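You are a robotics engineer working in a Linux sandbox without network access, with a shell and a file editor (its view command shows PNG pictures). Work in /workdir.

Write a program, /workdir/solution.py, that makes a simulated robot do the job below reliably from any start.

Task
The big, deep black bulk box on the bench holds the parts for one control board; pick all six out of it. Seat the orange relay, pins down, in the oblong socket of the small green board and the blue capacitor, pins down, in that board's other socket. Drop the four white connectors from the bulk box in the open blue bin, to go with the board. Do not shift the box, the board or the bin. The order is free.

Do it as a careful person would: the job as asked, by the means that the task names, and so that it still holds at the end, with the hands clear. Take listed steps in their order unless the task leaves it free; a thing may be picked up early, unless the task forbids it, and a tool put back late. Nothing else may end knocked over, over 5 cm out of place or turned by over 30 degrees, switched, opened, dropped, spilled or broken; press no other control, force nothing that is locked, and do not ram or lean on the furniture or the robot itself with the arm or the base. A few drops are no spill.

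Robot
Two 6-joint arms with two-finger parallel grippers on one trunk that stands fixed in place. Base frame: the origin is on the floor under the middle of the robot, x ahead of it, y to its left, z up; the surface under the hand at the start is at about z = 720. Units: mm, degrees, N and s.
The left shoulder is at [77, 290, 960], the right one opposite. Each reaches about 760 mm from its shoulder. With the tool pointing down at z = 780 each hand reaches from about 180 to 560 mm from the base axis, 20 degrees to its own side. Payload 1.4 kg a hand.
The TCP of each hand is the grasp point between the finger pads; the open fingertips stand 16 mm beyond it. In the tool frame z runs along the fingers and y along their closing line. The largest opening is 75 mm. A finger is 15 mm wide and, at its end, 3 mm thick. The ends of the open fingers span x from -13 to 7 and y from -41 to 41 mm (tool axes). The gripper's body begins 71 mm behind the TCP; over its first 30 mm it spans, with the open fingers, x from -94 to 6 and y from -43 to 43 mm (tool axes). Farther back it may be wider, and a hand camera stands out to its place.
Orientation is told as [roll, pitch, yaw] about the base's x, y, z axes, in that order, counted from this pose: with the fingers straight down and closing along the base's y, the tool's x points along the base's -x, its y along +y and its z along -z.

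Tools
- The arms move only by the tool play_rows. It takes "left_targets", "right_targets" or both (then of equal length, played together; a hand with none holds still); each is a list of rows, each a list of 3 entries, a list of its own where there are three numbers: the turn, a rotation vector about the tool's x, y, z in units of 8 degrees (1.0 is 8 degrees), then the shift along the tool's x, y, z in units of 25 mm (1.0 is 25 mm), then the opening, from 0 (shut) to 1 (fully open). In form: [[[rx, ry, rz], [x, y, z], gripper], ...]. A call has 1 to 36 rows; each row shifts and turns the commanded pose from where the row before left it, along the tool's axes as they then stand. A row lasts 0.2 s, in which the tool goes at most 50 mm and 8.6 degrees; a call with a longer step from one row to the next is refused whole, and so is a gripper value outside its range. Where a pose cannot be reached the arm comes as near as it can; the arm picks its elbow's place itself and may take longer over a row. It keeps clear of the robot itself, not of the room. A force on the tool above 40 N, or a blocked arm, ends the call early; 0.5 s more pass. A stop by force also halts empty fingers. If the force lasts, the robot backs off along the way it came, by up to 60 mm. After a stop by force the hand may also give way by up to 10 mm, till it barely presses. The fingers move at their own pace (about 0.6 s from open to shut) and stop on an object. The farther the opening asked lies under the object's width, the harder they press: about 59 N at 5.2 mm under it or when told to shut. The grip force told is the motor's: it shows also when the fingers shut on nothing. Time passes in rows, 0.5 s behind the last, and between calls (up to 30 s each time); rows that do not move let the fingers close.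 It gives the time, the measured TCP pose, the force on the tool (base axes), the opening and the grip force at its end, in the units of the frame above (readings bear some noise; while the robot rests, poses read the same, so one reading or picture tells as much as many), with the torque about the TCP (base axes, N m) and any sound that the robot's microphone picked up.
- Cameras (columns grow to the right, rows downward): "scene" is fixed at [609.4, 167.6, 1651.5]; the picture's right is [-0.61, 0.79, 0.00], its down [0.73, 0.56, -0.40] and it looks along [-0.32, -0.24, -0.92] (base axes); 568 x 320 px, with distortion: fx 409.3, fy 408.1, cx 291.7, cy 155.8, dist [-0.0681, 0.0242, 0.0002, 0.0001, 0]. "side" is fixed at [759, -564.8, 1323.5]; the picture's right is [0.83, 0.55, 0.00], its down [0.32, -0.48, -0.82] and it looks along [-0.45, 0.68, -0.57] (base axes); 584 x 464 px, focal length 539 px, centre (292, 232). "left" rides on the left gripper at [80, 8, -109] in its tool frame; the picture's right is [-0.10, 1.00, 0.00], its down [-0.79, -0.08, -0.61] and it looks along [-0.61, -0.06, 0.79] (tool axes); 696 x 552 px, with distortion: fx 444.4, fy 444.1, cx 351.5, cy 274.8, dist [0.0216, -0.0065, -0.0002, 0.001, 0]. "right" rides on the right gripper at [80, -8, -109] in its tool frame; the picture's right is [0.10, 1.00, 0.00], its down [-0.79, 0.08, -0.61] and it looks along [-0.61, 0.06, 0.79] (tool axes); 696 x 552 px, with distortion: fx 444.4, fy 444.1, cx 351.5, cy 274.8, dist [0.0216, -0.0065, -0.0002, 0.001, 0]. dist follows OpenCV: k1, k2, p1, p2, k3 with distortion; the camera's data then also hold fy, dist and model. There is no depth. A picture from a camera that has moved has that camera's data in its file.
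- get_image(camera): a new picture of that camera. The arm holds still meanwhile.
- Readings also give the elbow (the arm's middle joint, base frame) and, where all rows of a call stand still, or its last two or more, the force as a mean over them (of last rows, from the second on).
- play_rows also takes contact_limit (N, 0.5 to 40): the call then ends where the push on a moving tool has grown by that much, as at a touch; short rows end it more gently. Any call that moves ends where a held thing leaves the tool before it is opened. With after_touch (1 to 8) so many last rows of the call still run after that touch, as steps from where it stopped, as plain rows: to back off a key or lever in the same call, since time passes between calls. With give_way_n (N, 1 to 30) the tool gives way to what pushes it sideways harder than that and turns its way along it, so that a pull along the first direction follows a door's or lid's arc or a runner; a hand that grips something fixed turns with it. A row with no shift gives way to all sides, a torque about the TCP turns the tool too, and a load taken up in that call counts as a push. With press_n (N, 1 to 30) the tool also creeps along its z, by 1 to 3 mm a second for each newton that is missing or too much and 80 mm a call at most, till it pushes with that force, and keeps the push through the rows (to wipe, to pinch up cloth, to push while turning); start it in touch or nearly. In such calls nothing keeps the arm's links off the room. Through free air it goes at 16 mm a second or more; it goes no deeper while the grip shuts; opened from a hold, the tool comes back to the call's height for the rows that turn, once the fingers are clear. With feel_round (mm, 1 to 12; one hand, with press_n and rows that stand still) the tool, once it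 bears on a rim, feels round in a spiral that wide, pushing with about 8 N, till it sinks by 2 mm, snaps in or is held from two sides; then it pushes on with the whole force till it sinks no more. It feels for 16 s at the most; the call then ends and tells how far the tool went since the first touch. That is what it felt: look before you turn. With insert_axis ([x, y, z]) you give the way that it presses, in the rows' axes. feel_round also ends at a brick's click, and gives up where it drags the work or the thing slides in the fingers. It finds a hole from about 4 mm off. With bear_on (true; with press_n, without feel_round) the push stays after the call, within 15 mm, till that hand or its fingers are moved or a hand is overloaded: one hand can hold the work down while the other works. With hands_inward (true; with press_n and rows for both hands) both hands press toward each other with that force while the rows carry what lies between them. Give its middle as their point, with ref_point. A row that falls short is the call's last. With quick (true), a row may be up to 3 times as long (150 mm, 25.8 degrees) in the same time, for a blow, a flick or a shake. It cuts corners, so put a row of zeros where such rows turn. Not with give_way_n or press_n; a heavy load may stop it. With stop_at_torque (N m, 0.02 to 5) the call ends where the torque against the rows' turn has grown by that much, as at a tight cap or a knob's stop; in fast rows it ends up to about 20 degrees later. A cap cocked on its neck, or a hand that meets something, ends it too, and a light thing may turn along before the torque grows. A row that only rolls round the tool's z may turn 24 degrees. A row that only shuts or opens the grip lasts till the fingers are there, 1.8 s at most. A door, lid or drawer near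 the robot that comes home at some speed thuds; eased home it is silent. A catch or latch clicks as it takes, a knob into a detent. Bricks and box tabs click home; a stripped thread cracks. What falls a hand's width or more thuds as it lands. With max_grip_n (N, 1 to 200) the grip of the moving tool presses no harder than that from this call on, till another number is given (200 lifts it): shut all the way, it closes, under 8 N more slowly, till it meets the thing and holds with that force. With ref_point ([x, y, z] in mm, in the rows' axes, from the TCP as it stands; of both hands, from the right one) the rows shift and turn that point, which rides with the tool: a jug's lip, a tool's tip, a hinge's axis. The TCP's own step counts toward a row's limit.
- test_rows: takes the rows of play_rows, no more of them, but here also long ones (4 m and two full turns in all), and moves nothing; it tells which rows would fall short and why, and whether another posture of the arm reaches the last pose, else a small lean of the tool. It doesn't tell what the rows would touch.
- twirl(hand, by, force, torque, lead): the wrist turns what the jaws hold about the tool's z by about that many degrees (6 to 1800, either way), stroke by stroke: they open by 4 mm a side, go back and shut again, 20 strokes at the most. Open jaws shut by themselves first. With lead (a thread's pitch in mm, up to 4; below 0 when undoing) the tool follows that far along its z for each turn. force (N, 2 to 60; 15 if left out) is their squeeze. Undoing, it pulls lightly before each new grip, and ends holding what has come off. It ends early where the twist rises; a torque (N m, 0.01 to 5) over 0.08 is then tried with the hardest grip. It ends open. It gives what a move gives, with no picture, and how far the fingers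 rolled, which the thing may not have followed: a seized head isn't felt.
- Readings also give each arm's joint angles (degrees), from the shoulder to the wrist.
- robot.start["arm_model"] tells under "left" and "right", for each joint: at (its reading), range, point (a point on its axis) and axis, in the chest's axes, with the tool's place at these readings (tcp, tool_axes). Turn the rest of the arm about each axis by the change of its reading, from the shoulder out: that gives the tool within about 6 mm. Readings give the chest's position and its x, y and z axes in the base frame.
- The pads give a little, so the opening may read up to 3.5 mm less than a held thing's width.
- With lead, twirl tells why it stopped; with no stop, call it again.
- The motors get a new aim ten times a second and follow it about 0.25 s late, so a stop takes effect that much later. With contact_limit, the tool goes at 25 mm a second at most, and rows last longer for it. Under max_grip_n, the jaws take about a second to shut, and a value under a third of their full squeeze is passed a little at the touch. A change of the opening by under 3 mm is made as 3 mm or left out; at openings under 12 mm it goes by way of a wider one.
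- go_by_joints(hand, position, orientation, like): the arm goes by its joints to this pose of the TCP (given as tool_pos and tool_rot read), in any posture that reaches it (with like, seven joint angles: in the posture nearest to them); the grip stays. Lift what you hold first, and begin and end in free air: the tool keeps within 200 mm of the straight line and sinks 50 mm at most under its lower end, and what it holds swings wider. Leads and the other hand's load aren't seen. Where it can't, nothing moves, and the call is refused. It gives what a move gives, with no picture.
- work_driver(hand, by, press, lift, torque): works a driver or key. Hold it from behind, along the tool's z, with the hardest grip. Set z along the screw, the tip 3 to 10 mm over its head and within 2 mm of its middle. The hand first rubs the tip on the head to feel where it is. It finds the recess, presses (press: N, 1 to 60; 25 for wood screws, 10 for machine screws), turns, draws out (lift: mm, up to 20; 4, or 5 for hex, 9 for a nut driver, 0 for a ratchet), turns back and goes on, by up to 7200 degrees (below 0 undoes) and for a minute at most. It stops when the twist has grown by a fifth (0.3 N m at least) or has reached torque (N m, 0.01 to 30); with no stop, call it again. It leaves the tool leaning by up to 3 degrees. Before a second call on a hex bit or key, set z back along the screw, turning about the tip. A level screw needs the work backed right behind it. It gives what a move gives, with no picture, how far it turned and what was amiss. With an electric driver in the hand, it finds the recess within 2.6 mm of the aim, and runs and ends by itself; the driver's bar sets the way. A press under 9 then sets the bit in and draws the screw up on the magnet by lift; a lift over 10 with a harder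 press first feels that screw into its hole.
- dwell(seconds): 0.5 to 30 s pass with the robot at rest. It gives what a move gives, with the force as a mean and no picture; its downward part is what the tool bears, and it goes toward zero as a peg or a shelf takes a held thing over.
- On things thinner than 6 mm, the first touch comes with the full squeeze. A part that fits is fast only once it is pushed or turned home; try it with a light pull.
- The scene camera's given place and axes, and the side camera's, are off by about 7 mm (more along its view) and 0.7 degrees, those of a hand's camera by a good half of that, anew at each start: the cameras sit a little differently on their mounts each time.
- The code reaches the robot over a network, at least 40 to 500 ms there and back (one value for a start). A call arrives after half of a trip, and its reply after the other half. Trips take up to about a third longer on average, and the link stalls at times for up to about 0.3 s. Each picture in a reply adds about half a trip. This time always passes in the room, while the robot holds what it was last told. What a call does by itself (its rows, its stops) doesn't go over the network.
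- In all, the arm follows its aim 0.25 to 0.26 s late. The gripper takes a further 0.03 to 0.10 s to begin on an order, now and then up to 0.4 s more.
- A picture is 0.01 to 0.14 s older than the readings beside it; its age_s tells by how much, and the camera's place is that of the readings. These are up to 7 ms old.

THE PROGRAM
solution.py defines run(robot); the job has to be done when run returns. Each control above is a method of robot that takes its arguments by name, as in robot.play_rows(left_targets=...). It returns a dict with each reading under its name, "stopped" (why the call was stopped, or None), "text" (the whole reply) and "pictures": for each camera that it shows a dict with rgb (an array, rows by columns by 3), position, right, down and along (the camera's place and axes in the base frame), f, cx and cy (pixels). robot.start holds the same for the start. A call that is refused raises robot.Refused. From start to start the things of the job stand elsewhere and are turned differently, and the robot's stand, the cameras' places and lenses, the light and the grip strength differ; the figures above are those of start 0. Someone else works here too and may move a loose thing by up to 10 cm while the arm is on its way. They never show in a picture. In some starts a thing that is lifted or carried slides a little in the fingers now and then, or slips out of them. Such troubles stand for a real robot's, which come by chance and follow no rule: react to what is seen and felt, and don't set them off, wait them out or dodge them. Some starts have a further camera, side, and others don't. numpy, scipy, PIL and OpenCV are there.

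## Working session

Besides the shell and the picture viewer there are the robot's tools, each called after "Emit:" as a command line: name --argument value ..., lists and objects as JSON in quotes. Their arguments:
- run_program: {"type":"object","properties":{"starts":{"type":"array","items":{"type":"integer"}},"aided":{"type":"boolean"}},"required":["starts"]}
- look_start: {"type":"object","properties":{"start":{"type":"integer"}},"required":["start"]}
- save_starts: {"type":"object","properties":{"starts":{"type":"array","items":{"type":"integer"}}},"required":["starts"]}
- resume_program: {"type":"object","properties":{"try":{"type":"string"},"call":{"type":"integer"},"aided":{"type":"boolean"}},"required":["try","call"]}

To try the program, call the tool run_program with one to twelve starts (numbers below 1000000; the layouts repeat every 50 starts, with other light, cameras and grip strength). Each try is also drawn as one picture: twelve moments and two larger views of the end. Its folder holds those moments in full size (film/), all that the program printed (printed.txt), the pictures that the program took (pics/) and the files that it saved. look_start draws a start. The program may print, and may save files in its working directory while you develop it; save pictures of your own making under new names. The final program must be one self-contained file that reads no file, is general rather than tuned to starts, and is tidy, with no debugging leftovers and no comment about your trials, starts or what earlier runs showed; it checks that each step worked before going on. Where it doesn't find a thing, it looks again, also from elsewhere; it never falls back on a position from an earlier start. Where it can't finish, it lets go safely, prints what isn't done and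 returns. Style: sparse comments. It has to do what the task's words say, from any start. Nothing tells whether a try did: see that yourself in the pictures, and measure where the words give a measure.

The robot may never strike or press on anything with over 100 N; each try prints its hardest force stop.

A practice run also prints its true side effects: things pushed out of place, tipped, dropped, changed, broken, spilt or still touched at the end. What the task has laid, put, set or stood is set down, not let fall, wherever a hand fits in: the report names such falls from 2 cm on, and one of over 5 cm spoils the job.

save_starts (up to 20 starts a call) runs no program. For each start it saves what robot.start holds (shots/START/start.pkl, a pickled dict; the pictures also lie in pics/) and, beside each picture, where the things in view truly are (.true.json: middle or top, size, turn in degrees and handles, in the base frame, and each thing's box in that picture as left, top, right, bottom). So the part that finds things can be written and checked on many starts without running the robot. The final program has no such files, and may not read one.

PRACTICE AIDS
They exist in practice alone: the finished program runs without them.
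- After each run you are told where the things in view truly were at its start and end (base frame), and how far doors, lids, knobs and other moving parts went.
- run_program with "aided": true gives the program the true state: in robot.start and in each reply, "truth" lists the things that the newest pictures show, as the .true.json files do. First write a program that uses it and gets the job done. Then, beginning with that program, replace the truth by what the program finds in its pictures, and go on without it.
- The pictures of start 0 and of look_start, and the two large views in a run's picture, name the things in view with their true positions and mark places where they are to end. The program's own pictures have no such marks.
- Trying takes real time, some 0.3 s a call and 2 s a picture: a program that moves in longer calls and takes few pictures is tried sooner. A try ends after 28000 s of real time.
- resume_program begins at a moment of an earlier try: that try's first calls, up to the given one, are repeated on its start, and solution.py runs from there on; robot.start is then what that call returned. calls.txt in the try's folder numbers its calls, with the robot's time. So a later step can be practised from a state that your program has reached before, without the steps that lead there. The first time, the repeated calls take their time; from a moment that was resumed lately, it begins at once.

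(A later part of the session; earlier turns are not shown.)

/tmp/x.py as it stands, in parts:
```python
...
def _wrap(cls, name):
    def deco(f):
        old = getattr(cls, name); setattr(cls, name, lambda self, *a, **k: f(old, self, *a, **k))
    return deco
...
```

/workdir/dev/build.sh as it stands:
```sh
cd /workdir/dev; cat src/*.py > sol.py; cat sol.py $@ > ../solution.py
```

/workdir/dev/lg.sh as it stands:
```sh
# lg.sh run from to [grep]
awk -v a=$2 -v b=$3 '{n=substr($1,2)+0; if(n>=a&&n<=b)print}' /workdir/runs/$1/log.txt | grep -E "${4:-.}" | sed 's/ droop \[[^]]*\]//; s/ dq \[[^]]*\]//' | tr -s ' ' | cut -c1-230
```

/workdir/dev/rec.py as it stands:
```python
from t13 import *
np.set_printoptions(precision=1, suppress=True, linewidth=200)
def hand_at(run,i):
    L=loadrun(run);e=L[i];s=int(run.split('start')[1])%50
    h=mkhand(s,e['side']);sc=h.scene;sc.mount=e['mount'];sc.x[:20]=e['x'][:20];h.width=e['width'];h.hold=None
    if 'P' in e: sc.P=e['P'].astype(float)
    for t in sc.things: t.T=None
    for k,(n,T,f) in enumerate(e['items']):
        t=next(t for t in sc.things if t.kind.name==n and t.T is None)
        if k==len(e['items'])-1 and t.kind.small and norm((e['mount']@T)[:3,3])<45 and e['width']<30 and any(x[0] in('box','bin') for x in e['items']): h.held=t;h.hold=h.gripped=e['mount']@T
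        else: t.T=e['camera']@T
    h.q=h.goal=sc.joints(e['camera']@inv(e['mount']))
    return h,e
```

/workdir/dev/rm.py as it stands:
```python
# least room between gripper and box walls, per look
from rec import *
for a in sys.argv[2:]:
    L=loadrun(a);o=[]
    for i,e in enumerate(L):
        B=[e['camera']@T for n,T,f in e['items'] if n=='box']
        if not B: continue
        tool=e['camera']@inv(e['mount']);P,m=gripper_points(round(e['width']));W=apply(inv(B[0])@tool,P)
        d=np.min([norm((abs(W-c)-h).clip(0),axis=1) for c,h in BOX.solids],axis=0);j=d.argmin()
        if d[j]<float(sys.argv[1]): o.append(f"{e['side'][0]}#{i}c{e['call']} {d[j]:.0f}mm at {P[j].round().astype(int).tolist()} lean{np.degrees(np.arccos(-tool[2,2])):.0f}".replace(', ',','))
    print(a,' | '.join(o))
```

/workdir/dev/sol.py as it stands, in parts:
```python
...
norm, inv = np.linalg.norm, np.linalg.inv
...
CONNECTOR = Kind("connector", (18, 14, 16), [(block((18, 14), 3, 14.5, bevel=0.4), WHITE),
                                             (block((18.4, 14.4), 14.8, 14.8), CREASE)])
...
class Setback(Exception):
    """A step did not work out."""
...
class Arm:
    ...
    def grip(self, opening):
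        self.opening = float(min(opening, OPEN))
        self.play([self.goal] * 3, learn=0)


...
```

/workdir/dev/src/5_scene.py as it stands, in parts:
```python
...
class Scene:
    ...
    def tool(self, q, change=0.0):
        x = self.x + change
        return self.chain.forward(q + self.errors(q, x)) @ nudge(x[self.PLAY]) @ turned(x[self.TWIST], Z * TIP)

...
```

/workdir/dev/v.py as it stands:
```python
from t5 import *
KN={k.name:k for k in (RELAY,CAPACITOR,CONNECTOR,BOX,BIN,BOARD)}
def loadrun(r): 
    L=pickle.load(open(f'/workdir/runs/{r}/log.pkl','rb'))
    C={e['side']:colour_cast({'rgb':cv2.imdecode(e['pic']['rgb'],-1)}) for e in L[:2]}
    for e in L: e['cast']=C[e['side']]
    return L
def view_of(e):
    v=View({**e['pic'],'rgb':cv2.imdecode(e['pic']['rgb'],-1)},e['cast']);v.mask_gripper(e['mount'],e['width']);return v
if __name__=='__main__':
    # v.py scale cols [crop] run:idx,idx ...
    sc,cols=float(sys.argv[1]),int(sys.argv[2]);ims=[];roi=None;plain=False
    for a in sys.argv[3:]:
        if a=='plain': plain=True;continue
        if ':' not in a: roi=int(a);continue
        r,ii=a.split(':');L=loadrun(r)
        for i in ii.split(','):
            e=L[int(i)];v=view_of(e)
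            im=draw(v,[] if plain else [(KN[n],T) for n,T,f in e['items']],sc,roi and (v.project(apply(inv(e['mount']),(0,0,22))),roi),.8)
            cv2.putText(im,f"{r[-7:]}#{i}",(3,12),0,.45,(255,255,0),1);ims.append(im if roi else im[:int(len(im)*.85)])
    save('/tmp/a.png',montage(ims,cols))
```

```bash
cd /workdir/dev; export OMP_NUM_THREADS=1; python rm.py 14 021_start33; sed "s/n=='box'/n=='bin'/; s/BOX.solids/BIN.solids/" rm.py > rb.py; python rb.py 8 021_start{27,28,29,30,31,32,33,34,35,36,37,38}; bash lg.sh 021_start33 84 170 'move|cost|Setb' | awk '{printf "%s | ", $0} END{print ""}' | sed 's/move r //g; s/ [0-9]*s\]//g; s/err //g'
```

```text
021_start33 r#55c136 12mm at [6,55,-90] lean24
021_start27 r#58c147 6mm at [6,-18,-20] lean24
021_start28 
021_start29 r#69c179 7mm at [6,14,-12] lean24
021_start30 
021_start31 
021_start32 
021_start33 
021_start34 
021_start35 r#79c198 7mm at [6,-18,-20] lean24
021_start36 r#36c89 7mm at [-87,21,-27] lean11 | r#63c157 7mm at [6,15,-12] lean24
021_start37 
021_start38 
[85 3 [-0.9 0.1 -1.5] F [-0.8, -0.9, 1.6] | [86 7 [ 0.6 1.4 -0.3] F [0.5, 0.1, -1.9] | [87 right connector cost 4.1 | [88 8 [ 0.3 0.7 -0.9] F [0.2, 0.3, -2.4] | [89 10 [ 2.5 0.5 2.7] F [-0.2, -0.6, 1.4] | [91 7 [ 0.6 -1.5 -1.4] F [0.1, -0.5, 2.0] | [92 Setback: the connector is not where it was | [93 7 [-2.0 0.0 1.7] F [-0.4, -2.5, -2.0] | [94 right connector cost 4.3 | [95 14 [-1.6 -1.9 -4.4] F [-0.1, 0.6, 1.1] | [97 8 [ 1.0 0.3 -1.8] F [0.5, 0.5, 0.2] | [99 6 [ 2.7 -1.9 3.2] F [-1.1, -1.7, 2.6] | [101 7 [ 1.1 -0.3 0.9] F [0.6, 0.7, 0.2] | [102 7 [-0.6 -0.7 -1.9] F [-5.1, -10.0, 2.2] | [104 3 [-0.2 -0.9 -1.6] F [1.5, 1.4, 1.7] | [105 6 [ 1.0 1.5 1.5] F [0.7, 1.7, -1.1] | [107 10 [ 2.1 0.2 1.7] F [-0.7, -1.0, -2.0] | [108 12 [-3.3 -1.0 -3.5] F [2.1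, 1.8, 0.5] | [110 13 [-0.1 -2.1 1.5] F [-0.2, 0.4, 1.8] | [112 7 [-0.8 -0.6 -0.5] F [-1.2, -0.6, 0.8] | [114 3 [-1.1 -0.9 -1.8] F [-1.0, -0.4, 1.0] | [115 7 [ 1.4 0.5 0.6] F [4.4, 2.3, -3.5] | [116 right connector cost 2.8 | [117 8 [-1.3 -0.9 -0.0] F [0.5, 0.2, -2.3] | [118 10 [ 0.1 2.7 1.3] F [-2.1, -3.5, -0.1] | [120 7 [-1.8 -0.9 -1.6] F [0.4, 0.3, 2.4] | [122 6 [-1.1 -0.7 0.1] F [0.6, 0.1, 1.7] | [124 7 [ 0.4 -1.6 -2.1] F [-2.7, -5.9, 1.8] | [125 7 [ 0.5 -1.3 -0.4] F [-1.5, -2.0, 0.4] | [127 3 [ 0.3 -1.1 -0.5] F [-0.9, -1.1, 0.9] | [128 6 [ 1.4 0.8 0.8] F [0.0, 1.0, -2.7] | [130 10 [ 0.0 -0.6 1.4] F [-0.1, 0.4, -2.4] | [131 8 [ 2.5 -0.9 4.0] F [0.7, 0.9, 0.0] | [133 14 [-0.9 -2.5 -1.6] F [-0.3, -0.2, 2.4] | [135 7 [ 0.4 -1.1 -2.3] F [1.8, 1.7, 0.9] | [137 3 [ 1.0 -1.0 -2.0] F [-2.0, -0.6, 2.4] | [138 7 [-0.0 -1.4 -3.7] F [-0.6, -1.1, -1.8] | [139 right connector cost 9.1 | [140 9 [ 2.0 -1.1 1.7] F [-4.8, -2.9, -1.8] | [141 9 [-6.8 -2.5 -3.1] F [1.7, 2.2, -0.7] | [143 7 [-1.4 4.0 0.3] F [-0.7, -0.2, 0.9] | [145 6 [ 4.3 0.7 1.8] F [0.1, 0.3, 1.5] | [147 7 [ 2.5 -1.9 0.8] F [-0.2, -1.4, 1.5] | [148 7 [-1.2 -0.7 0.3] F [-2.7, -6.3, 3.8] | [150 3 [-0.3 1.0 1.1] F [1.6, 0.0, 3.5] | [151 6 [-1.1 1.2 -1.4] F [0.1, 0.9, -1.8] | [153 10 [ 1.0 -0.1 1.3] F [0.0, 0.6, -2.6] | [154 9 [ 0.8 -2.0 1.4] F [-9.3, -6.7, -1.4] | [156 13 [-1.9 -3.3 -2.4] F [-1.5, -1.4, 0.6] | [158 7 [ 1.8 0.2 0.1] F [-0.4, 0.0, 2.2] | [160 3 [ 1.3 -0.0 -1.0] F [-1.2, -1.1, 1.6] | [161 7 [ 1.4 0.3 -1.1] F [-0.4, -0.4, -1.6] | [163 8 [ 1.7 -0.1 2.2] F [-5.8, -4.0, -1.2] | [164 13 [-2.0 -1.6 -2.0] F [3.3, 4.4, 1.8] | [166 11 [ 0.8 0.2 2.0] F [-6.3, -2.1, -1.6] | [168 17 [ 3.6 0.1 1.3] F [3.0, 1.8, 1.4] | [170 12 [-0.1 -3.0 -0.9] F [-3.7, 2.0, -1.1] | 
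```

View /workdir/runs/021_start33/film.png

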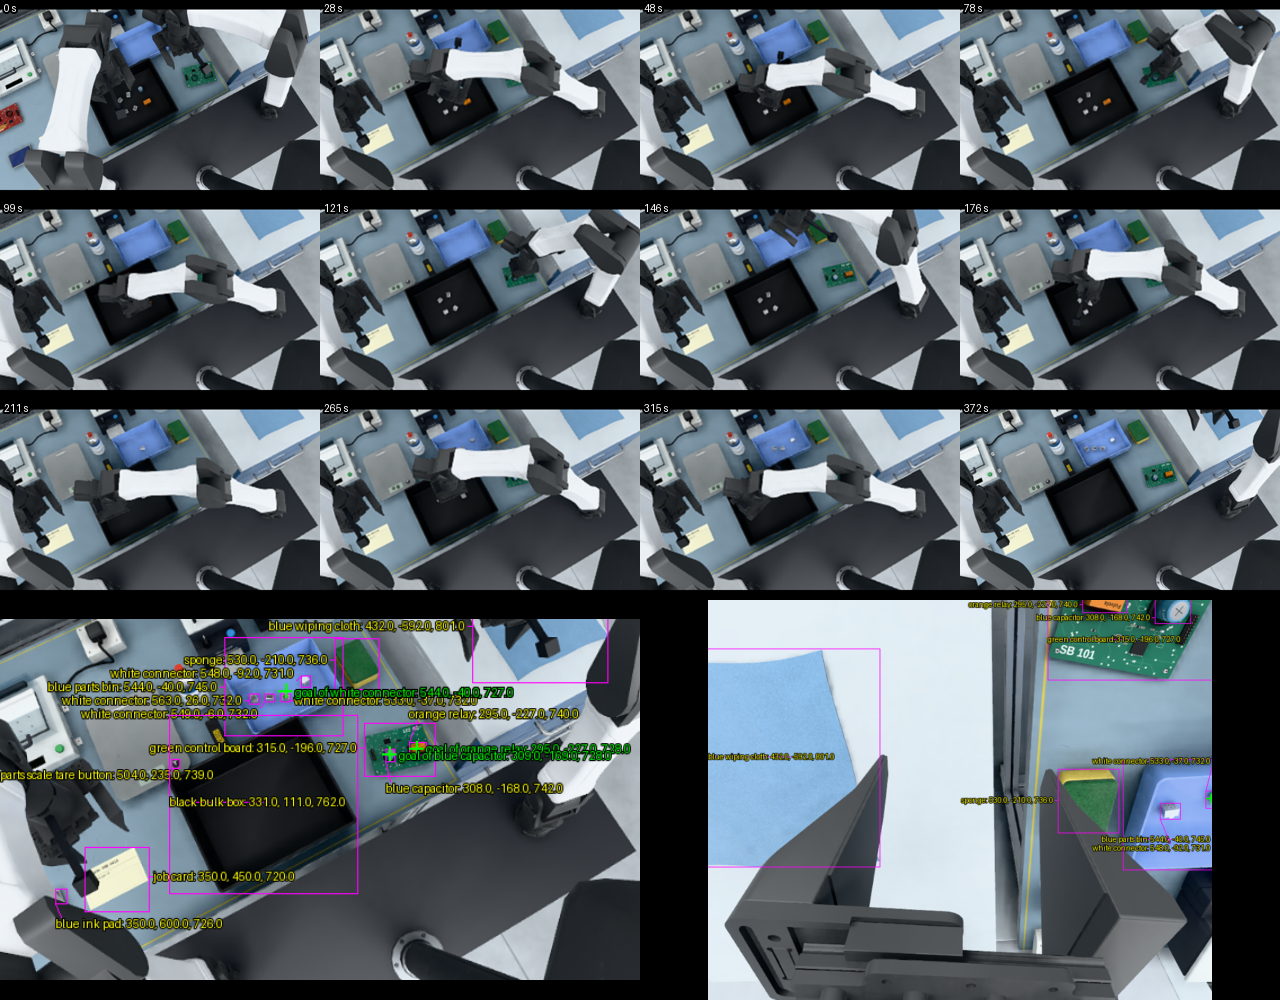

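```bash
cd /workdir/dev; cat > inj.py <<'E'


# ---- development: drop each kind once on its way ----
_DONE = set()
@_wrap(Arm, 'play')
def _(old, self, path, *a, **k):
    h = getattr(self, 'held', None)
    if h and h.kind not in _DONE:
        rng = np.random.default_rng(int(abs(self.robot.start['right_tool_pos'][0]) * 10) + len(_DONE))
        lift = rng.uniform() < 0.6 and h.kind is not CONNECTOR
        if len(path) > 8 and (lift or abs(path[-1][0] - path[0][0]) > 12):
            _DONE.add(h.kind)
            old(self, path[:max(1, int(len(path) * rng.uniform(.35, .7)))]); print('INJECT', h.kind.name, self.tool[:3, 3])
            self.grip(self.width + 8); self.grip(0); raise Setback('injected')
    old(self, path, *a, **k)
_p2 = print
def print(*a):
    _p2(*([' '] if a[0] in ('left', 'right') or (a[0] == 'Setback:') else []), *a)
E
cat dbg.py inj.py > /tmp/x.py; bash build.sh /tmp/x.py
```

```text
(no output)
```

Emit:
run_program --starts '[70,72,74,76,68,58]'

```text
start 70: the program ran to its end; ended at 469 s after 277 calls; force stops 0; side effects: none; picture: runs/022_start70/film.png
truly, at the start (base frame, mm): orange relay middle [310.0, 105.0, 736.0], turned -90.0 degrees; green board relay socket top [303.0, -145.0, 728.0], turned -128.0 degrees; blue capacitor middle [370.0, 105.0, 738.0], turned -90.0 degrees; green board capacitor socket top [266.0, -192.0, 728.0], turned -128.0 degrees; white connector middle [370.0, 200.0, 732.0], turned -70.0 degrees; blue parts bin middle [545.0, 10.0, 745.0], turned -90.0 degrees; white connector middle [375.0, 160.0, 732.0], turned -20.0 degrees; white connector middle [315.0, 200.0, 732.0], turned -90.0 degrees; white connector middle [310.0, 160.0, 732.0], turned -45.0 degrees;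 black bulk box middle [330.0, 160.0, 762.0], turned 0.0 degrees; green control board middle [272.0, -165.0, 727.0], turned -128.0 degrees; parts scale tare button middle [504.0, 285.0, 739.0], slid to -0.0 (shut 0.0, open 2.0); board brush middle [510.0, 180.0, 736.0], turned 0.0 degrees; flux remover spray button middle [620.0, 185.0, 862.0], slid to -0.0 (shut 0.0, open 3.0); flux remover can middle [620.0, 185.0, 785.0], turned -90.0 degrees; job card middle [350.0, 500.0, 720.0], turned -90.0 degrees
truly, at the end (base frame, mm): orange relay middle [303.0, -146.0, 740.0], turned 51.0 degrees; green board relay socket top [303.0, -145.0, 728.0], turned -128.0 degrees; blue capacitor middle [265.0, -193.0, 742.0], turned -102.0 degrees; green board capacitor socket top [266.0, -192.0, 728.0], turned -128.0 degrees; white connector middle [523.0, 1.0, 732.0], turned -30.0 degrees; blue parts bin middle [545.0, 10.0, 745.0], turned -90.0 degrees; white connector middle [548.0, -20.0, 732.0], turned -101.0 degrees; white connector middle [532.0, 31.0, 733.0], turned -57.0 degrees; white connector middle [538.0, -42.0, 732.0], turned -18.0 degrees; blue wiping cloth middle [432.0, -542.0, 801.0], its own corners [[310.0, -416.0, 801.0], [305.0, -655.0, 802.0], [547.0, -662.0, 801.0], [551.0, -423.0, 801.0]], 100% lying open; job card middle [350.0, 500.0, 720.0], turned -90.0 degrees; parts scale tare button middle [504.0, 285.0, 739.0], slid to -0.0 (shut 0.0, open 2.0); black bulk box middle [330.0, 160.0, 762.0], turned 0.0 degrees; green control board middle [272.0, -165.0, 727.0], turned -128.0 degrees; board brush middle [510.0, 180.0, 736.0], turned 0.0 degrees; parts scale middle [590.0, 340.0, 729.0], turned -90.0 degrees
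truly, parts that move: parts scale tare button slides from 0 (shut) to 2 (open) mm: -0 at the start, -0 to -0 on the way, -0 at the end; flux remover spray button slides from 0 (shut) to 3 (open) mm: -0 at the start, -0 to -0 on the way, -0 at the end; print button slides from 0 (shut) to 3 (open) mm: -0 at the start, -0 to -0 on the way, -0 at the end; label printer switch turns from 0 (shut) to 60 (open) degrees: 0 at the start, 0 to 0 on the way, 0 at the end; top cabinet drawer slides from 0 (shut) to 420 (open) mm: 0 at the start, 0 to 0 on the way, 0 at the end
[30] SLID 0.7008954676343743 0.9234915135926451 [-0.3  0.4  0.6  1.6  1.3 -1.4]
[31] INJECT relay [ 236.2  123.2  811.9]
[49] SLID 0.7213526405585142 0.9611855182730199 [-0.2 -0.0  0.0  1.5  1.1 -2.2]
[77] INJECT capacitor [ 360.1  107.0  800.0]
[145] INJECT connector [ 357.9  109.6  856.5]
[146] REPLY None ['heard: thud']
[276] review 0 4 2
[277] real 548 cpu 49 sim 468 pics 109

start 72: the program ran to its end; ended at 693 s after 402 calls; force stops 0; side effects: none; picture: runs/022_start72/film.png
truly, at the start (base frame, mm): orange relay middle [360.0, 55.0, 736.0], turned -90.0 degrees; green board relay socket top [423.0, -91.0, 728.0], turned -77.0 degrees; blue capacitor middle [420.0, 55.0, 738.0], turned -90.0 degrees; green board capacitor socket top [436.0, -150.0, 728.0], turned -77.0 degrees; white connector middle [420.0, 150.0, 732.0], turned -70.0 degrees; blue parts bin middle [595.0, -40.0, 745.0], turned -90.0 degrees; white connector middle [425.0, 110.0, 732.0], turned -20.0 degrees; white connector middle [365.0, 150.0, 732.0], turned -90.0 degrees; white connector middle [360.0, 110.0, 732.0], turned -45.0 degrees; black bulk box middle [380.0, 110.0, 762.0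], turned 0.0 degrees; green control board middle [419.0, -128.0, 727.0], turned -77.0 degrees; parts scale tare button middle [554.0, 235.0, 739.0], slid to -0.0 (shut 0.0, open 2.0); board brush middle [560.0, 130.0, 736.0], turned 0.0 degrees; job card middle [400.0, 450.0, 720.0], turned -90.0 degrees; flux remover spray button middle [670.0, 135.0, 862.0], slid to -0.0 (shut 0.0, open 3.0); flux remover can middle [670.0, 135.0, 785.0], turned -90.0 degrees
truly, at the end (base frame, mm): orange relay middle [507.0, -111.0, 727.0], turned -38.0 degrees; green board relay socket top [423.0, -91.0, 728.0], turned -77.0 degrees; blue capacitor middle [436.0, -150.0, 742.0], turned -119.0 degrees; green board capacitor socket top [436.0, -150.0, 728.0], turned -77.0 degrees; white connector middle [602.0, -24.0, 731.0], turned -91.0 degrees; blue parts bin middle [595.0, -40.0, 745.0], turned -90.0 degrees; white connector middle [583.0, -102.0, 732.0], turned -65.0 degrees; white connector middle [594.0, -64.0, 732.0], turned -64.0 degrees; white connector middle [577.0, -62.0, 733.0], turned -130.0 degrees; job card middle [400.0, 450.0, 720.0], turned -90.0 degrees; blue wiping cloth middle [482.0, -592.0, 801.0], its own corners [[359.0, -466.0, 801.0], [355.0, -705.0, 802.0], [596.0, -712.0, 801.0], [601.0, -473.0, 801.0]], 100% lying open; black bulk box middle [380.0, 110.0, 762.0], turned 0.0 degrees; parts scale tare button middle [554.0, 235.0, 739.0], slid to -0.0 (shut 0.0, open 2.0); green control board middle [419.0, -128.0, 727.0], turned -77.0 degrees; blue ink pad middle [400.0, 600.0, 726.0], turned -90.0 degrees; sponge middle [580.0, -210.0, 736.0]
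truly, parts that move: parts scale tare button slides from 0 (shut) to 2 (open) mm: -0 at the start, -0 to -0 on the way, -0 at the end; flux remover spray button slides from 0 (shut) to 3 (open) mm: -0 at the start, -0 to -0 on the way, -0 at the end; label printer switch turns from 0 (shut) to 60 (open) degrees: 0 at the start, 0 to 0 on the way, 0 at the end; print button slides from 0 (shut) to 3 (open) mm: -0 at the start, -0 to -0 on the way, -0 at the end
[22] INJECT relay [373.5 -45.4 859.4]
[94] INJECT capacitor [ 408.8   44.8  805.2]
[149] INJECT connector [ 460.5    4.0  854.1]
[150] REPLY None ['heard: thud']
[297] review 0 4 1
[350] review 0 4 1
[401] review 0 4 1
[402] Not done: 1 relay is not in place.
[402] real 746 cpu 64 sim 693 pics 134

start 74: the program ran to its end; ended at 956 s after 503 calls; force stops 0; side effects: none; picture: runs/022_start74/film.png
truly, at the start (base frame, mm): orange relay middle [360.0, 55.0, 736.0], turned -90.0 degrees; green board relay socket top [340.0, -219.0, 728.0], turned 159.0 degrees; blue capacitor middle [420.0, 55.0, 738.0], turned -90.0 degrees; green board capacitor socket top [284.0, -197.0, 728.0], turned 159.0 degrees; white connector middle [420.0, 150.0, 732.0], turned -70.0 degrees; blue parts bin middle [595.0, -40.0, 745.0], turned -90.0 degrees; white connector middle [425.0, 110.0, 732.0], turned -20.0 degrees; white connector middle [365.0, 150.0, 732.0], turned -90.0 degrees; white connector middle [360.0, 110.0, 732.0], turned -45.0 degrees; black bulk box middle [380.0, 110.0, 762.0], turned 0.0 degrees; green control board middle [312.0, -195.0, 727.0], turned 159.0 degrees; board brush middle [560.0, 130.0, 736.0], turned 0.0 degrees; parts scale tare button middle [554.0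, 235.0, 739.0], slid to -0.0 (shut 0.0, open 2.0); flux remover spray button middle [670.0, 135.0, 862.0], slid to -0.0 (shut 0.0, open 3.0); job card middle [400.0, 450.0, 720.0], turned -90.0 degrees; flux remover can middle [670.0, 135.0, 785.0], turned -90.0 degrees
truly, at the end (base frame, mm): orange relay middle [340.0, -220.0, 740.0], turned 159.0 degrees; green board relay socket top [340.0, -219.0, 728.0], turned 159.0 degrees; blue capacitor middle [283.0, -197.0, 742.0], turned 121.0 degrees; green board capacitor socket top [284.0, -197.0, 728.0], turned 159.0 degrees; white connector middle [575.0, -28.0, 733.0], turned 31.0 degrees; blue parts bin middle [595.0, -40.0, 745.0], turned -90.0 degrees; white connector middle [585.0, -95.0, 732.0], turned 166.0 degrees; white connector middle [584.0, -51.0, 733.0], turned -35.0 degrees; white connector middle [589.0, -6.0, 732.0], turned 97.0 degrees; job card middle [400.0, 450.0, 720.0], turned -90.0 degrees; green control board middle [312.0, -195.0, 727.0], turned 159.0 degrees; blue wiping cloth middle [482.0, -592.0, 801.0], its own corners [[359.0, -466.0, 801.0], [355.0, -705.0, 802.0], [596.0, -712.0, 801.0], [601.0, -473.0, 801.0]], 100% lying open; black bulk box middle [380.0, 110.0, 762.0], turned 0.0 degrees; parts scale tare button middle [554.0, 235.0, 739.0], slid to -0.0 (shut 0.0, open 2.0); blue ink pad middle [400.0, 600.0, 726.0], turned -90.0 degrees; sponge middle [580.0, -210.0, 736.0]
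truly, parts that move: parts scale tare button slides from 0 (shut) to 2 (open) mm: -0 at the start, -0 to -0 on the way, -0 at the end; flux remover spray button slides from 0 (shut) to 3 (open) mm: -0 at the start, -0 to -0 on the way, -0 at the end; top cabinet drawer slides from 0 (shut) to 420 (open) mm: 0 at the start, 0 to 0 on the way, 0 at the end; print button slides from 0 (shut) to 3 (open) mm: -0 at the start, -0 to -0 on the way, -0 at the end; label printer switch turns from 0 (shut) to 60 (open) degrees: 0 at the start, 0 to 0 on the way, 0 at the end
[19] INJECT capacitor [ 425.1   59.5  802.5]
[65] INJECT relay [387.2 -18.4 859.1]
[66] REPLY None ['heard: thud']
[136] INJECT connector [ 494.0   16.6  858.6]
[137] REPLY None ['heard: thud']
[363] review 0 4 1
[378] SLID 0.4321978950825565 0.8439114458842165 [ 2.3  0.4 -2.2  3.0 -3.3 -2.7]
[379] REPLY stopped in row 7 (left hand): the held thing left the tool; the commanded pose is now the measured one []
[502] review 0 4 2
[503] real 1078 cpu 92 sim 956 pics 191

start 76: the program ran to its end; ended at 1510 s after 668 calls; force stops 0; side effects: none; picture: runs/022_start76/film.png
truly, at the start (base frame, mm): orange relay middle [410.0, 105.0, 736.0], turned -90.0 degrees; green board relay socket top [404.0, -107.0, 728.0], turned -51.0 degrees; blue capacitor middle [470.0, 105.0, 738.0], turned -90.0 degrees; green board capacitor socket top [442.0, -154.0, 728.0], turned -51.0 degrees; white connector middle [470.0, 200.0, 732.0], turned -70.0 degrees; blue parts bin middle [645.0, 10.0, 745.0], turned -90.0 degrees; white connector middle [475.0, 160.0, 732.0], turned -20.0 degrees; white connector middle [415.0, 200.0, 732.0], turned -90.0 degrees; white connector middle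 [410.0, 160.0, 732.0], turned -45.0 degrees; black bulk box middle [430.0, 160.0, 762.0], turned 0.0 degrees; green control board middle [417.0, -142.0, 727.0], turned -51.0 degrees; parts scale tare button middle [604.0, 285.0, 739.0], slid to -0.0 (shut 0.0, open 2.0); board brush middle [610.0, 180.0, 736.0], turned 0.0 degrees; job card middle [450.0, 500.0, 720.0], turned -90.0 degrees; flux remover spray button middle [720.0, 185.0, 862.0], slid to -0.0 (shut 0.0, open 3.0); sponge middle [630.0, -160.0, 736.0]
truly, at the end (base frame, mm): orange relay middle [404.0, -108.0, 740.0], turned -51.0 degrees; green board relay socket top [404.0, -107.0, 728.0], turned -51.0 degrees; blue capacitor middle [442.0, -155.0, 742.0], turned -77.0 degrees; green board capacitor socket top [442.0, -154.0, 728.0], turned -51.0 degrees; white connector middle [692.0, -19.0, 731.0], turned 56.0 degrees; blue parts bin middle [645.0, 10.0, 745.0], turned -90.0 degrees; white connector middle [661.0, -25.0, 733.0], turned 35.0 degrees; white connector middle [521.0, 46.0, 733.0], turned 4.0 degrees; white connector middle [669.0, -50.0, 732.0], turned 86.0 degrees; black bulk box middle [430.0, 160.0, 762.0], turned 0.0 degrees; job card middle [450.0, 500.0, 720.0], turned -90.0 degrees; blue wiping cloth middle [532.0, -542.0, 801.0], its own corners [[410.0, -416.0, 801.0], [405.0, -655.0, 802.0], [647.0, -662.0, 801.0], [651.0, -423.0, 801.0]], 100% lying open; green control board middle [417.0, -142.0, 727.0], turned -51.0 degrees; parts scale tare button middle [604.0, 285.0, 739.0], slid to -0.0 (shut 0.0, open 2.0); board brush middle [610.0, 180.0, 736.0], turned 0.0 degrees; top cabinet drawer middle [524.0, -540.0, 670.0], slid to 0.0 (shut 0.0, open 420.0)
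truly, parts that move: parts scale tare button slides from 0 (shut) to 2 (open) mm: -0 at the start, -0 to -0 on the way, -0 at the end; flux remover spray button slides from 0 (shut) to 3 (open) mm: -0 at the start, -0 to -0 on the way, -0 at the end; top cabinet drawer slides from 0 (shut) to 420 (open) mm: 0 at the start, 0 to 0 on the way, 0 at the end; print button slides from 0 (shut) to 3 (open) mm: -0 at the start, -0 to -0 on the way, -0 at the end; label printer switch turns from 0 (shut) to 60 (open) degrees: 0 at the start, 0 to 0 on the way, 0 at the end
[22] INJECT relay [420.9 -14.7 862.9]
[23] REPLY None ['heard: thud']
[157] SLID 0.2635503249147733 0.9340589665386833 [ 0.0 -1.7  0.3 -5.3 -0.0  6.9]
[188] SLID 0.7705772061146595 0.9909345451009522 [ 1.0  0.1 -0.8  0.3 -1.2 -0.4]
[262] INJECT capacitor [475.9 -61.7 857.5]
[263] REPLY None ['heard: thud']
[287] SLID 0.5710396072289502 0.8115810375040621 [ 1.9  0.4 -0.9 -0.0 -8.2  0.1]
[377] INJECT connector [ 497.3   38.7  860.3]
[378] REPLY None ['heard: thud']
[565] review 1 3 2
[616] review 1 3 2
[667] review 1 3 2
[668] Not done: 1 connector is not in place.
[668] real 1587 cpu 136 sim 1509 pics 236

start 68: the program ran to its end; ended at 1523 s after 677 calls; force stops 0; side effects: none; picture: runs/022_start68/film.png
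truly, at the start (base frame, mm): orange relay middle [410.0, 105.0, 736.0], turned -90.0 degrees; green board relay socket top [419.0, -172.0, 728.0], turned -155.0 degrees; blue capacitor middle [470.0, 105.0, 738.0], turned -90.0 degrees; green board capacitor socket top [364.0, -198.0, 728.0], turned -155.0 degrees; white connector middle [470.0, 200.0, 732.0], turned -70.0 degrees; blue parts bin middle [645.0, 10.0, 745.0], turned -90.0 degrees; white connector middle [475.0, 160.0, 732.0], turned -20.0 degrees; white connector middle [415.0, 200.0, 732.0], turned -90.0 degrees; white connector middle [410.0, 160.0, 732.0], turned -45.0 degrees; green control board middle [382.0, -176.0, 727.0], turned -155.0 degrees; black bulk box middle [430.0, 160.0, 762.0], turned 0.0 degrees; sponge middle [630.0, -160.0, 736.0]; board brush middle [610.0, 180.0, 736.0], turned 0.0 degrees; parts scale tare button middle [604.0, 285.0, 739.0], slid to -0.0 (shut 0.0, open 2.0)
truly, at the end (base frame, mm): orange relay middle [419.0, -172.0, 740.0], turned -156.0 degrees; green board relay socket top [419.0, -172.0, 728.0], turned -155.0 degrees; blue capacitor middle [364.0, -198.0, 742.0], turned 82.0 degrees; green board capacitor socket top [364.0, -198.0, 728.0], turned -155.0 degrees; white connector middle [603.0, -18.0, 732.0], turned 28.0 degrees; blue parts bin middle [645.0, 10.0, 745.0], turned -90.0 degrees; white connector middle [687.0, -17.0, 733.0], turned -113.0 degrees; white connector middle [621.0, 18.0, 733.0], turned 130.0 degrees; white connector middle [655.0, -23.0, 731.0], turned -91.0 degrees; green control board middle [382.0, -176.0, 727.0], turned -155.0 degrees; black bulk box middle [430.0, 160.0, 762.0], turned 0.0 degrees; job card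 middle [450.0, 500.0, 720.0], turned -90.0 degrees; blue wiping cloth middle [532.0, -542.0, 801.0], its own corners [[409.0, -416.0, 801.0], [405.0, -655.0, 802.0], [646.0, -662.0, 801.0], [651.0, -423.0, 801.0]], 100% lying open; parts scale tare button middle [604.0, 285.0, 739.0], slid to -0.0 (shut 0.0, open 2.0); top cabinet drawer middle [524.0, -540.0, 670.0], slid to 0.0 (shut 0.0, open 420.0); board brush middle [610.0, 180.0, 736.0], turned 0.0 degrees
truly, parts that move: parts scale tare button slides from 0 (shut) to 2 (open) mm: -0 at the start, -0 to -0 on the way, -0 at the end; top cabinet drawer slides from 0 (shut) to 420 (open) mm: 0 at the start, 0 to 0 on the way, 0 at the end; flux remover spray button slides from 0 (shut) to 3 (open) mm: -0 at the start, -0 to -0 on the way, -0 at the end; print button slides from 0 (shut) to 3 (open) mm: -0 at the start, -0 to -0 on the way, -0 at the end; label printer switch turns from 0 (shut) to 60 (open) degrees: 0 at the start, 0 to 0 on the way, 0 at the end
[20] SLID 0.31512780004283736 0.7778846989570823 [-4.5  1.0  3.1  3.0 12.5 -3.6]
[21] INJECT relay [ 409.4  100.5  800.6]
[44] SLID 0.19420822778639296 0.9945411795988531 [-0.5  0.8 -0.3  5.1  0.8 -6.2]
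[218] INJECT capacitor [444.2 -70.3 864.4]
[458] INJECT connector [575.2  -2.2 857.8]
[618] review 0 3 2
[647] review 0 3 2
[676] review 0 3 2
[677] Not done: 1 connector is not in place.
[677] real 1609 cpu 139 sim 1523 pics 276

start 58: the program ran to its end; ended at 531 s after 298 calls; force stops 0; side effects: none; picture: runs/022_start58/film.png
truly, at the start (base frame, mm): orange relay middle [360.0, 105.0, 736.0], turned -90.0 degrees; green board relay socket top [393.0, -209.0, 728.0], turned 96.0 degrees; blue capacitor middle [420.0, 105.0, 738.0], turned -90.0 degrees; green board capacitor socket top [386.0, -149.0, 728.0], turned 96.0 degrees; white connector middle [420.0, 200.0, 732.0], turned -70.0 degrees; blue parts bin middle [595.0, 10.0, 745.0], turned -90.0 degrees; white connector middle [425.0, 160.0, 732.0], turned -20.0 degrees; white connector middle [365.0, 200.0, 732.0], turned -90.0 degrees; white connector middle [360.0, 160.0, 732.0], turned -45.0 degrees; black bulk box middle [380.0, 160.0, 762.0], turned 0.0 degrees; green control board middle [401.0, -173.0, 727.0], turned 96.0 degrees; board brush middle [560.0, 180.0, 736.0], turned 0.0 degrees; parts scale tare button middle [554.0, 285.0, 739.0], slid to -0.0 (shut 0.0, open 2.0); flux remover spray button middle [670.0, 185.0, 862.0], slid to -0.0 (shut 0.0, open 3.0); sponge middle [580.0, -160.0, 736.0]; flux remover can middle [670.0, 185.0, 785.0], turned -90.0 degrees
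truly, at the end (base frame, mm): orange relay middle [391.0, -212.0, 737.0], turned -83.0 degrees; green board relay socket top [392.0, -210.0, 725.0], turned 97.0 degrees; blue capacitor middle [383.0, -151.0, 742.0], turned -86.0 degrees; green board capacitor socket top [385.0, -150.0, 728.0], turned 97.0 degrees; white connector middle [562.0, -57.0, 732.0], turned -94.0 degrees; blue parts bin middle [595.0, 10.0, 745.0], turned -90.0 degrees; white connector middle [596.0, -32.0, 733.0], turned 102.0 degrees; white connector middle [607.0, -68.0, 731.0], turned -104.0 degrees; white connector middle [599.0, 9.0, 732.0], turned -81.0 degrees; blue wiping cloth middle [482.0, -542.0, 801.0], its own corners [[360.0, -416.0, 801.0], [355.0, -655.0, 802.0], [597.0, -662.0, 801.0], [601.0, -423.0, 801.0]], 100% lying open; job card middle [400.0, 500.0, 720.0], turned -90.0 degrees; black bulk box middle [380.0, 160.0, 762.0], turned 0.0 degrees; green control board middle [400.0, -174.0, 727.0], turned 97.0 degrees; parts scale tare button middle [554.0, 285.0, 739.0], slid to -0.0 (shut 0.0, open 2.0); board brush middle [560.0, 180.0, 736.0], turned 0.0 degrees; top cabinet drawer middle [474.0, -540.0, 670.0], slid to 0.0 (shut 0.0, open 420.0)
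truly, parts that move: parts scale tare button slides from 0 (shut) to 2 (open) mm: -0 at the start, -0 to -0 on the way, -0 at the end; flux remover spray button slides from 0 (shut) to 3 (open) mm: -0 at the start, -0 to -0 on the way, -0 at the end; top cabinet drawer slides from 0 (shut) to 420 (open) mm: 0 at the start, 0 to 0 on the way, 0 at the end; print button slides from 0 (shut) to 3 (open) mm: -0 at the start, -0 to -0 on the way, -0 at the end; label printer switch turns from 0 (shut) to 60 (open) degrees: 0 at the start, 0 to 0 on the way, 0 at the end
[19] INJECT capacitor [434.0 -83.0 859.5]
[20] REPLY None ['heard: thud']
[110] INJECT relay [ 433.9 -137.8  863.7]
[111] REPLY None ['heard: thud']
[132] SLID 0.700464364378461 0.9715733321994239 [-1.9  0.0  4.3  0.1  2.6  0.0]
[162] INJECT connector [ 516.7   25.9  854.9]
[297] review 0 4 2
[298] real 627 cpu 53 sim 531 pics 118
```

```bash
cd /workdir/dev; bash build.sh dbg.py; for r in ../runs/02[012]_*/ ../runs/019_*/; do grep -A1 SLID $r/log.txt | grep -o 'look#[0-9]* [lr]\|hold.*' | paste - - | sed "s|^|$(basename $r) |" | tr -s ' '; done; echo; echo grips across the length; for r in ../runs/02[012]_*/ ../runs/01[6-9]_*/; do grep -E 'hold.* w2[5-9]' $r/log.txt | grep -o 'look#[0-9]* [lr]\|hold [0-9/]* w[0-9.]*' | paste - - | sed 's/look//; s/hold//' | tr -d '\t' | tr '\n' ';' | sed "s|^|$(basename $r) |; s/$/\n/"; done
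```

```text
020_start24 look#52 l	hold 82/40 w16.3 [ 1.3 -0.2 8.4] d[ 7.5 0.0 -8.4 0.1 4.4 -0.1]
020_start24 look#53 l	hold 61/37 w16.3 [ 0.4 0.1 7.5] d[ -2.4 0.2 2.3 0.0 -14.5 -0.3]
020_start26 look#8 r	hold 90/63 w28.7 [-0.6 -0.6 18.3] d[-1.3 -1.0 -1.3 1.3 -0.6 -3.7]
020_start26 look#49 r	hold 92/70 w16.8 [-2.7 0.5 23.6] d[ 0.2 1.3 0.6 -3.2 0.8 -0.5]
022_start68 look#8 r	hold 78/69 w29.2 [-1.2 0.1 18.8] d[ 1.4 -0.7 2.1 3.0 12.5 -3.6]
022_start68 look#16 r	hold 73/76 w29.2 [ 0.5 -0.7 15.0] d[-0.2 0.2 -0.2 5.1 0.8 -6.2]
022_start70 look#13 r	hold 92/59 w28.9 [-4.8 -0.0 20.6] d[ 0.4 -0.2 0.8 1.6 1.3 -1.4]
022_start70 look#20 r	hold 96/59 w28.9 [-5.0 -0.3 18.5] d[ 0.3 -0.6 0.1 1.5 1.1 -2.2]
022_start74 look#141 l	hold 84/74 w29.3 [-2.0 -0.2 12.9] d[ 1.5 0.5 -3.1 3.0 -3.3 -2.7]
022_start76 look#60 l	hold 93/76 w28.9 [ 3.1 0.1 16.1] d[-0.1 -0.2 0.2 -5.3 -0.0 6.9]
022_start76 look#71 l	hold 99/66 w28.1 [ 1.0 -0.0 12.2] d[ 0.4 0.1 -0.7 0.3 -1.2 -0.1]
022_start76 look#110 l	hold 85/41 w16.2 [-1.5 0.4 13.0] d[ 0.4 0.3 -0.4 -0.0 -8.2 0.1]
019_start18 look#8 r	hold 95/43 w14.0 [-3.2 0.2 20.2] d[-4.4 -0.1 5.1 1.7 -0.1 0.9]
019_start18 look#51 r	hold 97/70 w16.7 [-3.8 0.7 25.5] d[ 0.9 1.4 2.1 -2.8 0.9 -0.5]

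grips across the length
020_start22 #114 l 97/54 w28.1;#115 l 97/54 w28.1;#116 l 99/54 w28.1;#117 l 98/55 w28.1;
020_start24 #83 r 98/59 w27.9;
020_start25 #40 r 99/58 w28.2;#41 r 99/58 w28.2;#42 r 98/58 w28.2;#43 r 99/57 w28.2;#44 r 99/57 w28.2;#45 r 99/57 w28.2;#46 r 99/57 w28.2;#47 r 99/58 w28.2;
020_start26 #8 r 90/63 w28.7;
021_start27 #19 r 97/57 w28.0;#20 r 98/57 w28.0;#21 r 97/58 w28.0;#22 r 99/58 w28.0;#23 r 100/57 w28.0;#24 r 95/58 w28.0;
021_start32 #26 r 92/62 w28.1;#27 r 94/63 w28.1;#28 r 95/63 w28.1;#29 r 95/63 w28.1;#30 r 94/62 w28.1;#31 r 95/62 w28.1;#32 r 59/63 w28.1;
021_start34 #21 r 95/56 w27.8;#22 r 91/55 w27.8;#23 r 92/55 w27.8;#24 r 93/55 w27.8;#25 r 93/56 w27.8;#26 r 92/55 w27.8;#27 r 92/55 w27.8;#28 r 92/56 w27.8;#29 r 93/55 w27.8;#30 r 93/56 w27.8;#31 r 86/57 w27.8;
022_start58 #44 r 99/61 w28.0;#51 r 100/53 w28.0;#52 r 96/53 w28.0;#53 r 97/57 w28.0;#54 r 97/57 w28.0;#55 r 97/57 w28.0;#56 r 98/57 w28.0;#57 r 98/57 w28.0;#58 r 97/57 w28.0;
022_start68 #8 r 78/69 w29.2;#16 r 73/76 w29.2;#17 r 90/77 w28.9;#18 r 92/76 w28.9;#19 r 93/76 w28.9;#46 l 83/55 w29.2;#47 l 82/55 w29.2;#48 l 81/55 w29.2;#49 l 84/55 w29.2;#59 l 95/69 w28.1;#60 l 95/70 w28.1;#61 l 96/70 w28.1;#62 l 98/70 w28.1;#71 r 97/66 w28.1;#72 r 96/67 w28.1;#73 r 98/67 w28.1;#74 r 98/67 w28.1;#75 r 92/66 w28.1;#76 r 70/67 w28.1;
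022_start70 #13 r 92/59 w28.9;#20 r 96/59 w28.9;#21 r 90/60 w28.9;#22 r 90/60 w28.9;#23 r 87/60 w28.9;#24 r 90/60 w28.9;#25 r 92/59 w28.9;
022_start74 #141 l 84/74 w29.3;#159 l 100/68 w27.9;#160 l 99/68 w27.9;#161 l 0/68 w27.9;#162 l 0/68 w27.9;#170 l 99/50 w27.9;#171 l 100/50 w27.9;#172 l 100/50 w27.9;#173 l 100/50 w27.9;#180 r 91/60 w27.9;#181 r 92/60 w27.9;#182 r 94/60 w27.9;#183 r 91/60 w27.9;#184 r 90/60 w27.9;#185 r 90/59 w27.9;#186 r 85/59 w27.9;
022_start76 #8 r 17/65 w29.4;#22 r 90/68 w28.1;#23 r 91/68 w28.1;#24 r 93/67 w28.1;#25 r 92/68 w28.1;#32 l 100/56 w28.1;#33 l 99/56 w28.1;#34 l 100/56 w28.1;#35 l 100/55 w28.1;#49 r 93/57 w27.8;#50 r 94/55 w27.8;#51 r 93/57 w27.8;#52 r 0/57 w27.8;#60 l 93/76 w28.9;#61 l 77/77 w28.6;#62 l 91/76 w28.6;#63 l 95/76 w28.6;#70 l 94/65 w28.1;#71 l 99/66 w28.1;#72 l 99/66 w28.1;#73 l 99/66 w28.1;#80 r 95/63 w28.1;#81 r 94/62 w28.1;#82 r 95/62 w28.1;#83 r 95/61 w28.1;#84 r 96/61 w28.1;#85 r 96/61 w27.8;#86 r 95/61 w27.8;#87 r 95/61 w27.8;#88 r 94/61 w27.8;#89 r 95/61 w27.8;#90 r 96/61 w27.8;#91 r 95/61 w27.8;#92 r 96/61 w27.8;#93 r 94/61 w27.8;#94 r 54/61 w27.8;
018_start54 #12 r 98/56 w27.9;
018_start62 #8 r 97/54 w28.1;
019_start16 #8 r 94/59 w27.9;#9 r 93/60 w27.9;#10 r 93/61 w27.9;#11 r 97/60 w27.9;#12 r 98/60 w27.9;#13 r 97/60 w27.9;#14 r 97/61 w27.9;#15 r 94/61 w27.9;
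019_start5 #11 r 100/58 w27.9;#12 r 93/58 w27.9;#13 r 95/58 w27.9;#14 r 94/58 w27.9;#15 r 95/58 w27.9;#16 r 95/58 w27.9;
019_start8 #23 r 96/64 w27.9;#24 r 90/63 w27.9;#25 r 98/62 w27.9;#26 r 98/63 w27.9;#27 r 99/64 w27.9;#28 r 98/64 w27.9;#29 r 98/63 w27.9;#30 r 97/64 w27.9;#31 r 99/64 w27.9;grep: ../runs/016_start7//log.txt: No such file or directory
grep: ../runs/017_start14//log.txt: No such file or directory
```

```bash
cd /workdir/dev; cat > gr.py <<'E'
# roll and lean of each grasp of relay or capacitor, with the width read
from v import *
import glob,os
for d in sorted(sum([glob.glob(f'../runs/{a}*') for a in sys.argv[1:]],[])):
    r=os.path.basename(d);L=loadrun(r);o=[]
    for i,e in enumerate(L):
        if e.get('held') and not L[i-1].get('held') and e['items'][-1][0]!='connector':
            t=e['camera']@inv(e['mount']);n=e['items'][-1][0];p=L[i-1];W=[p['camera']@T for k,T,f in p['items'] if k==n]
            o.append(f"#{i}{e['side'][0]} {n[:3]}{'' if W and W[0][2,2]>.9 else '(ly)'} w{e['width']} roll{np.degrees(np.arcsin(t[2,1])):.0f} lean{np.degrees(np.arcsin(-t[2,0])):.0f}")
    print(r[1:3]+r[9:],' | '.join(o))
E
OMP_NUM_THREADS=1 python gr.py 020_start26 022
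```

```text
2026 #8r rel w28.7 roll12 lean7 | #49r cap w16.8 roll-12 lean-10 | #59r cap w16.2 roll0 lean0
2258 #7r cap w16.0 roll-0 lean-22 | #15r cap(ly) w16.4 roll-6 lean-22 | #33r cap w16.4 roll0 lean16 | #44r rel w28.0 roll-0 lean16 | #51r rel w28.0 roll0 lean0
2268 #8r rel w29.2 roll12 lean7 | #16r rel(ly) w29.2 roll12 lean16 | #46l rel(ly) w29.2 roll11 lean-17 | #59l rel(ly) w28.1 roll-1 lean40 | #71r rel w28.1 roll-0 lean16 | #84r cap w17.2 roll-12 lean-10 | #110l cap(ly) w14.8 roll12 lean-10 | #123r cap(ly) w16.0 roll-24 lean8 | #133r cap(ly) w16.4 roll0 lean16 | #146l cap(ly) w16.4 roll-12 lean-22 | #156r cap w16.4 roll-0 lean15
2270 #13r rel w28.9 roll12 lean-21 | #20r rel w28.9 roll13 lean-10 | #31r cap w16.7 roll0 lean-0 | #40r cap w16.3 roll-0 lean-1
2272 #8r rel w14.0 roll0 lean-0 | #29r cap w16.2 roll-0 lean-1 | #36r cap w16.3 roll0 lean-1
2274 #7r cap w16.3 roll0 lean-10 | #14r cap w16.5 roll1 lean-10 | #25r rel w14.1 roll0 lean8 | #141l rel(ly) w29.3 roll12 lean-10 | #159l rel(ly) w27.9 roll0 lean-23 | #170l rel(ly) w27.9 roll1 lean-22 | #180r rel w27.9 roll0 lean8
2276 #8r rel w29.4 roll12 lean8 | #22r rel(ly) w28.1 roll-0 lean1 | #32l rel(ly) w28.1 roll0 lean1 | #49r rel(ly) w27.8 roll-0 lean17 | #60l rel(ly) w28.9 roll-13 lean40 | #70l rel(ly) w28.1 roll-0 lean42 | #80r rel w28.1 roll0 lean15 | #100r cap w16.2 roll0 lean-22 | #108l cap(ly) w16.2 roll12 lean-22 | #124r cap w16.5 roll-0 lean8
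```

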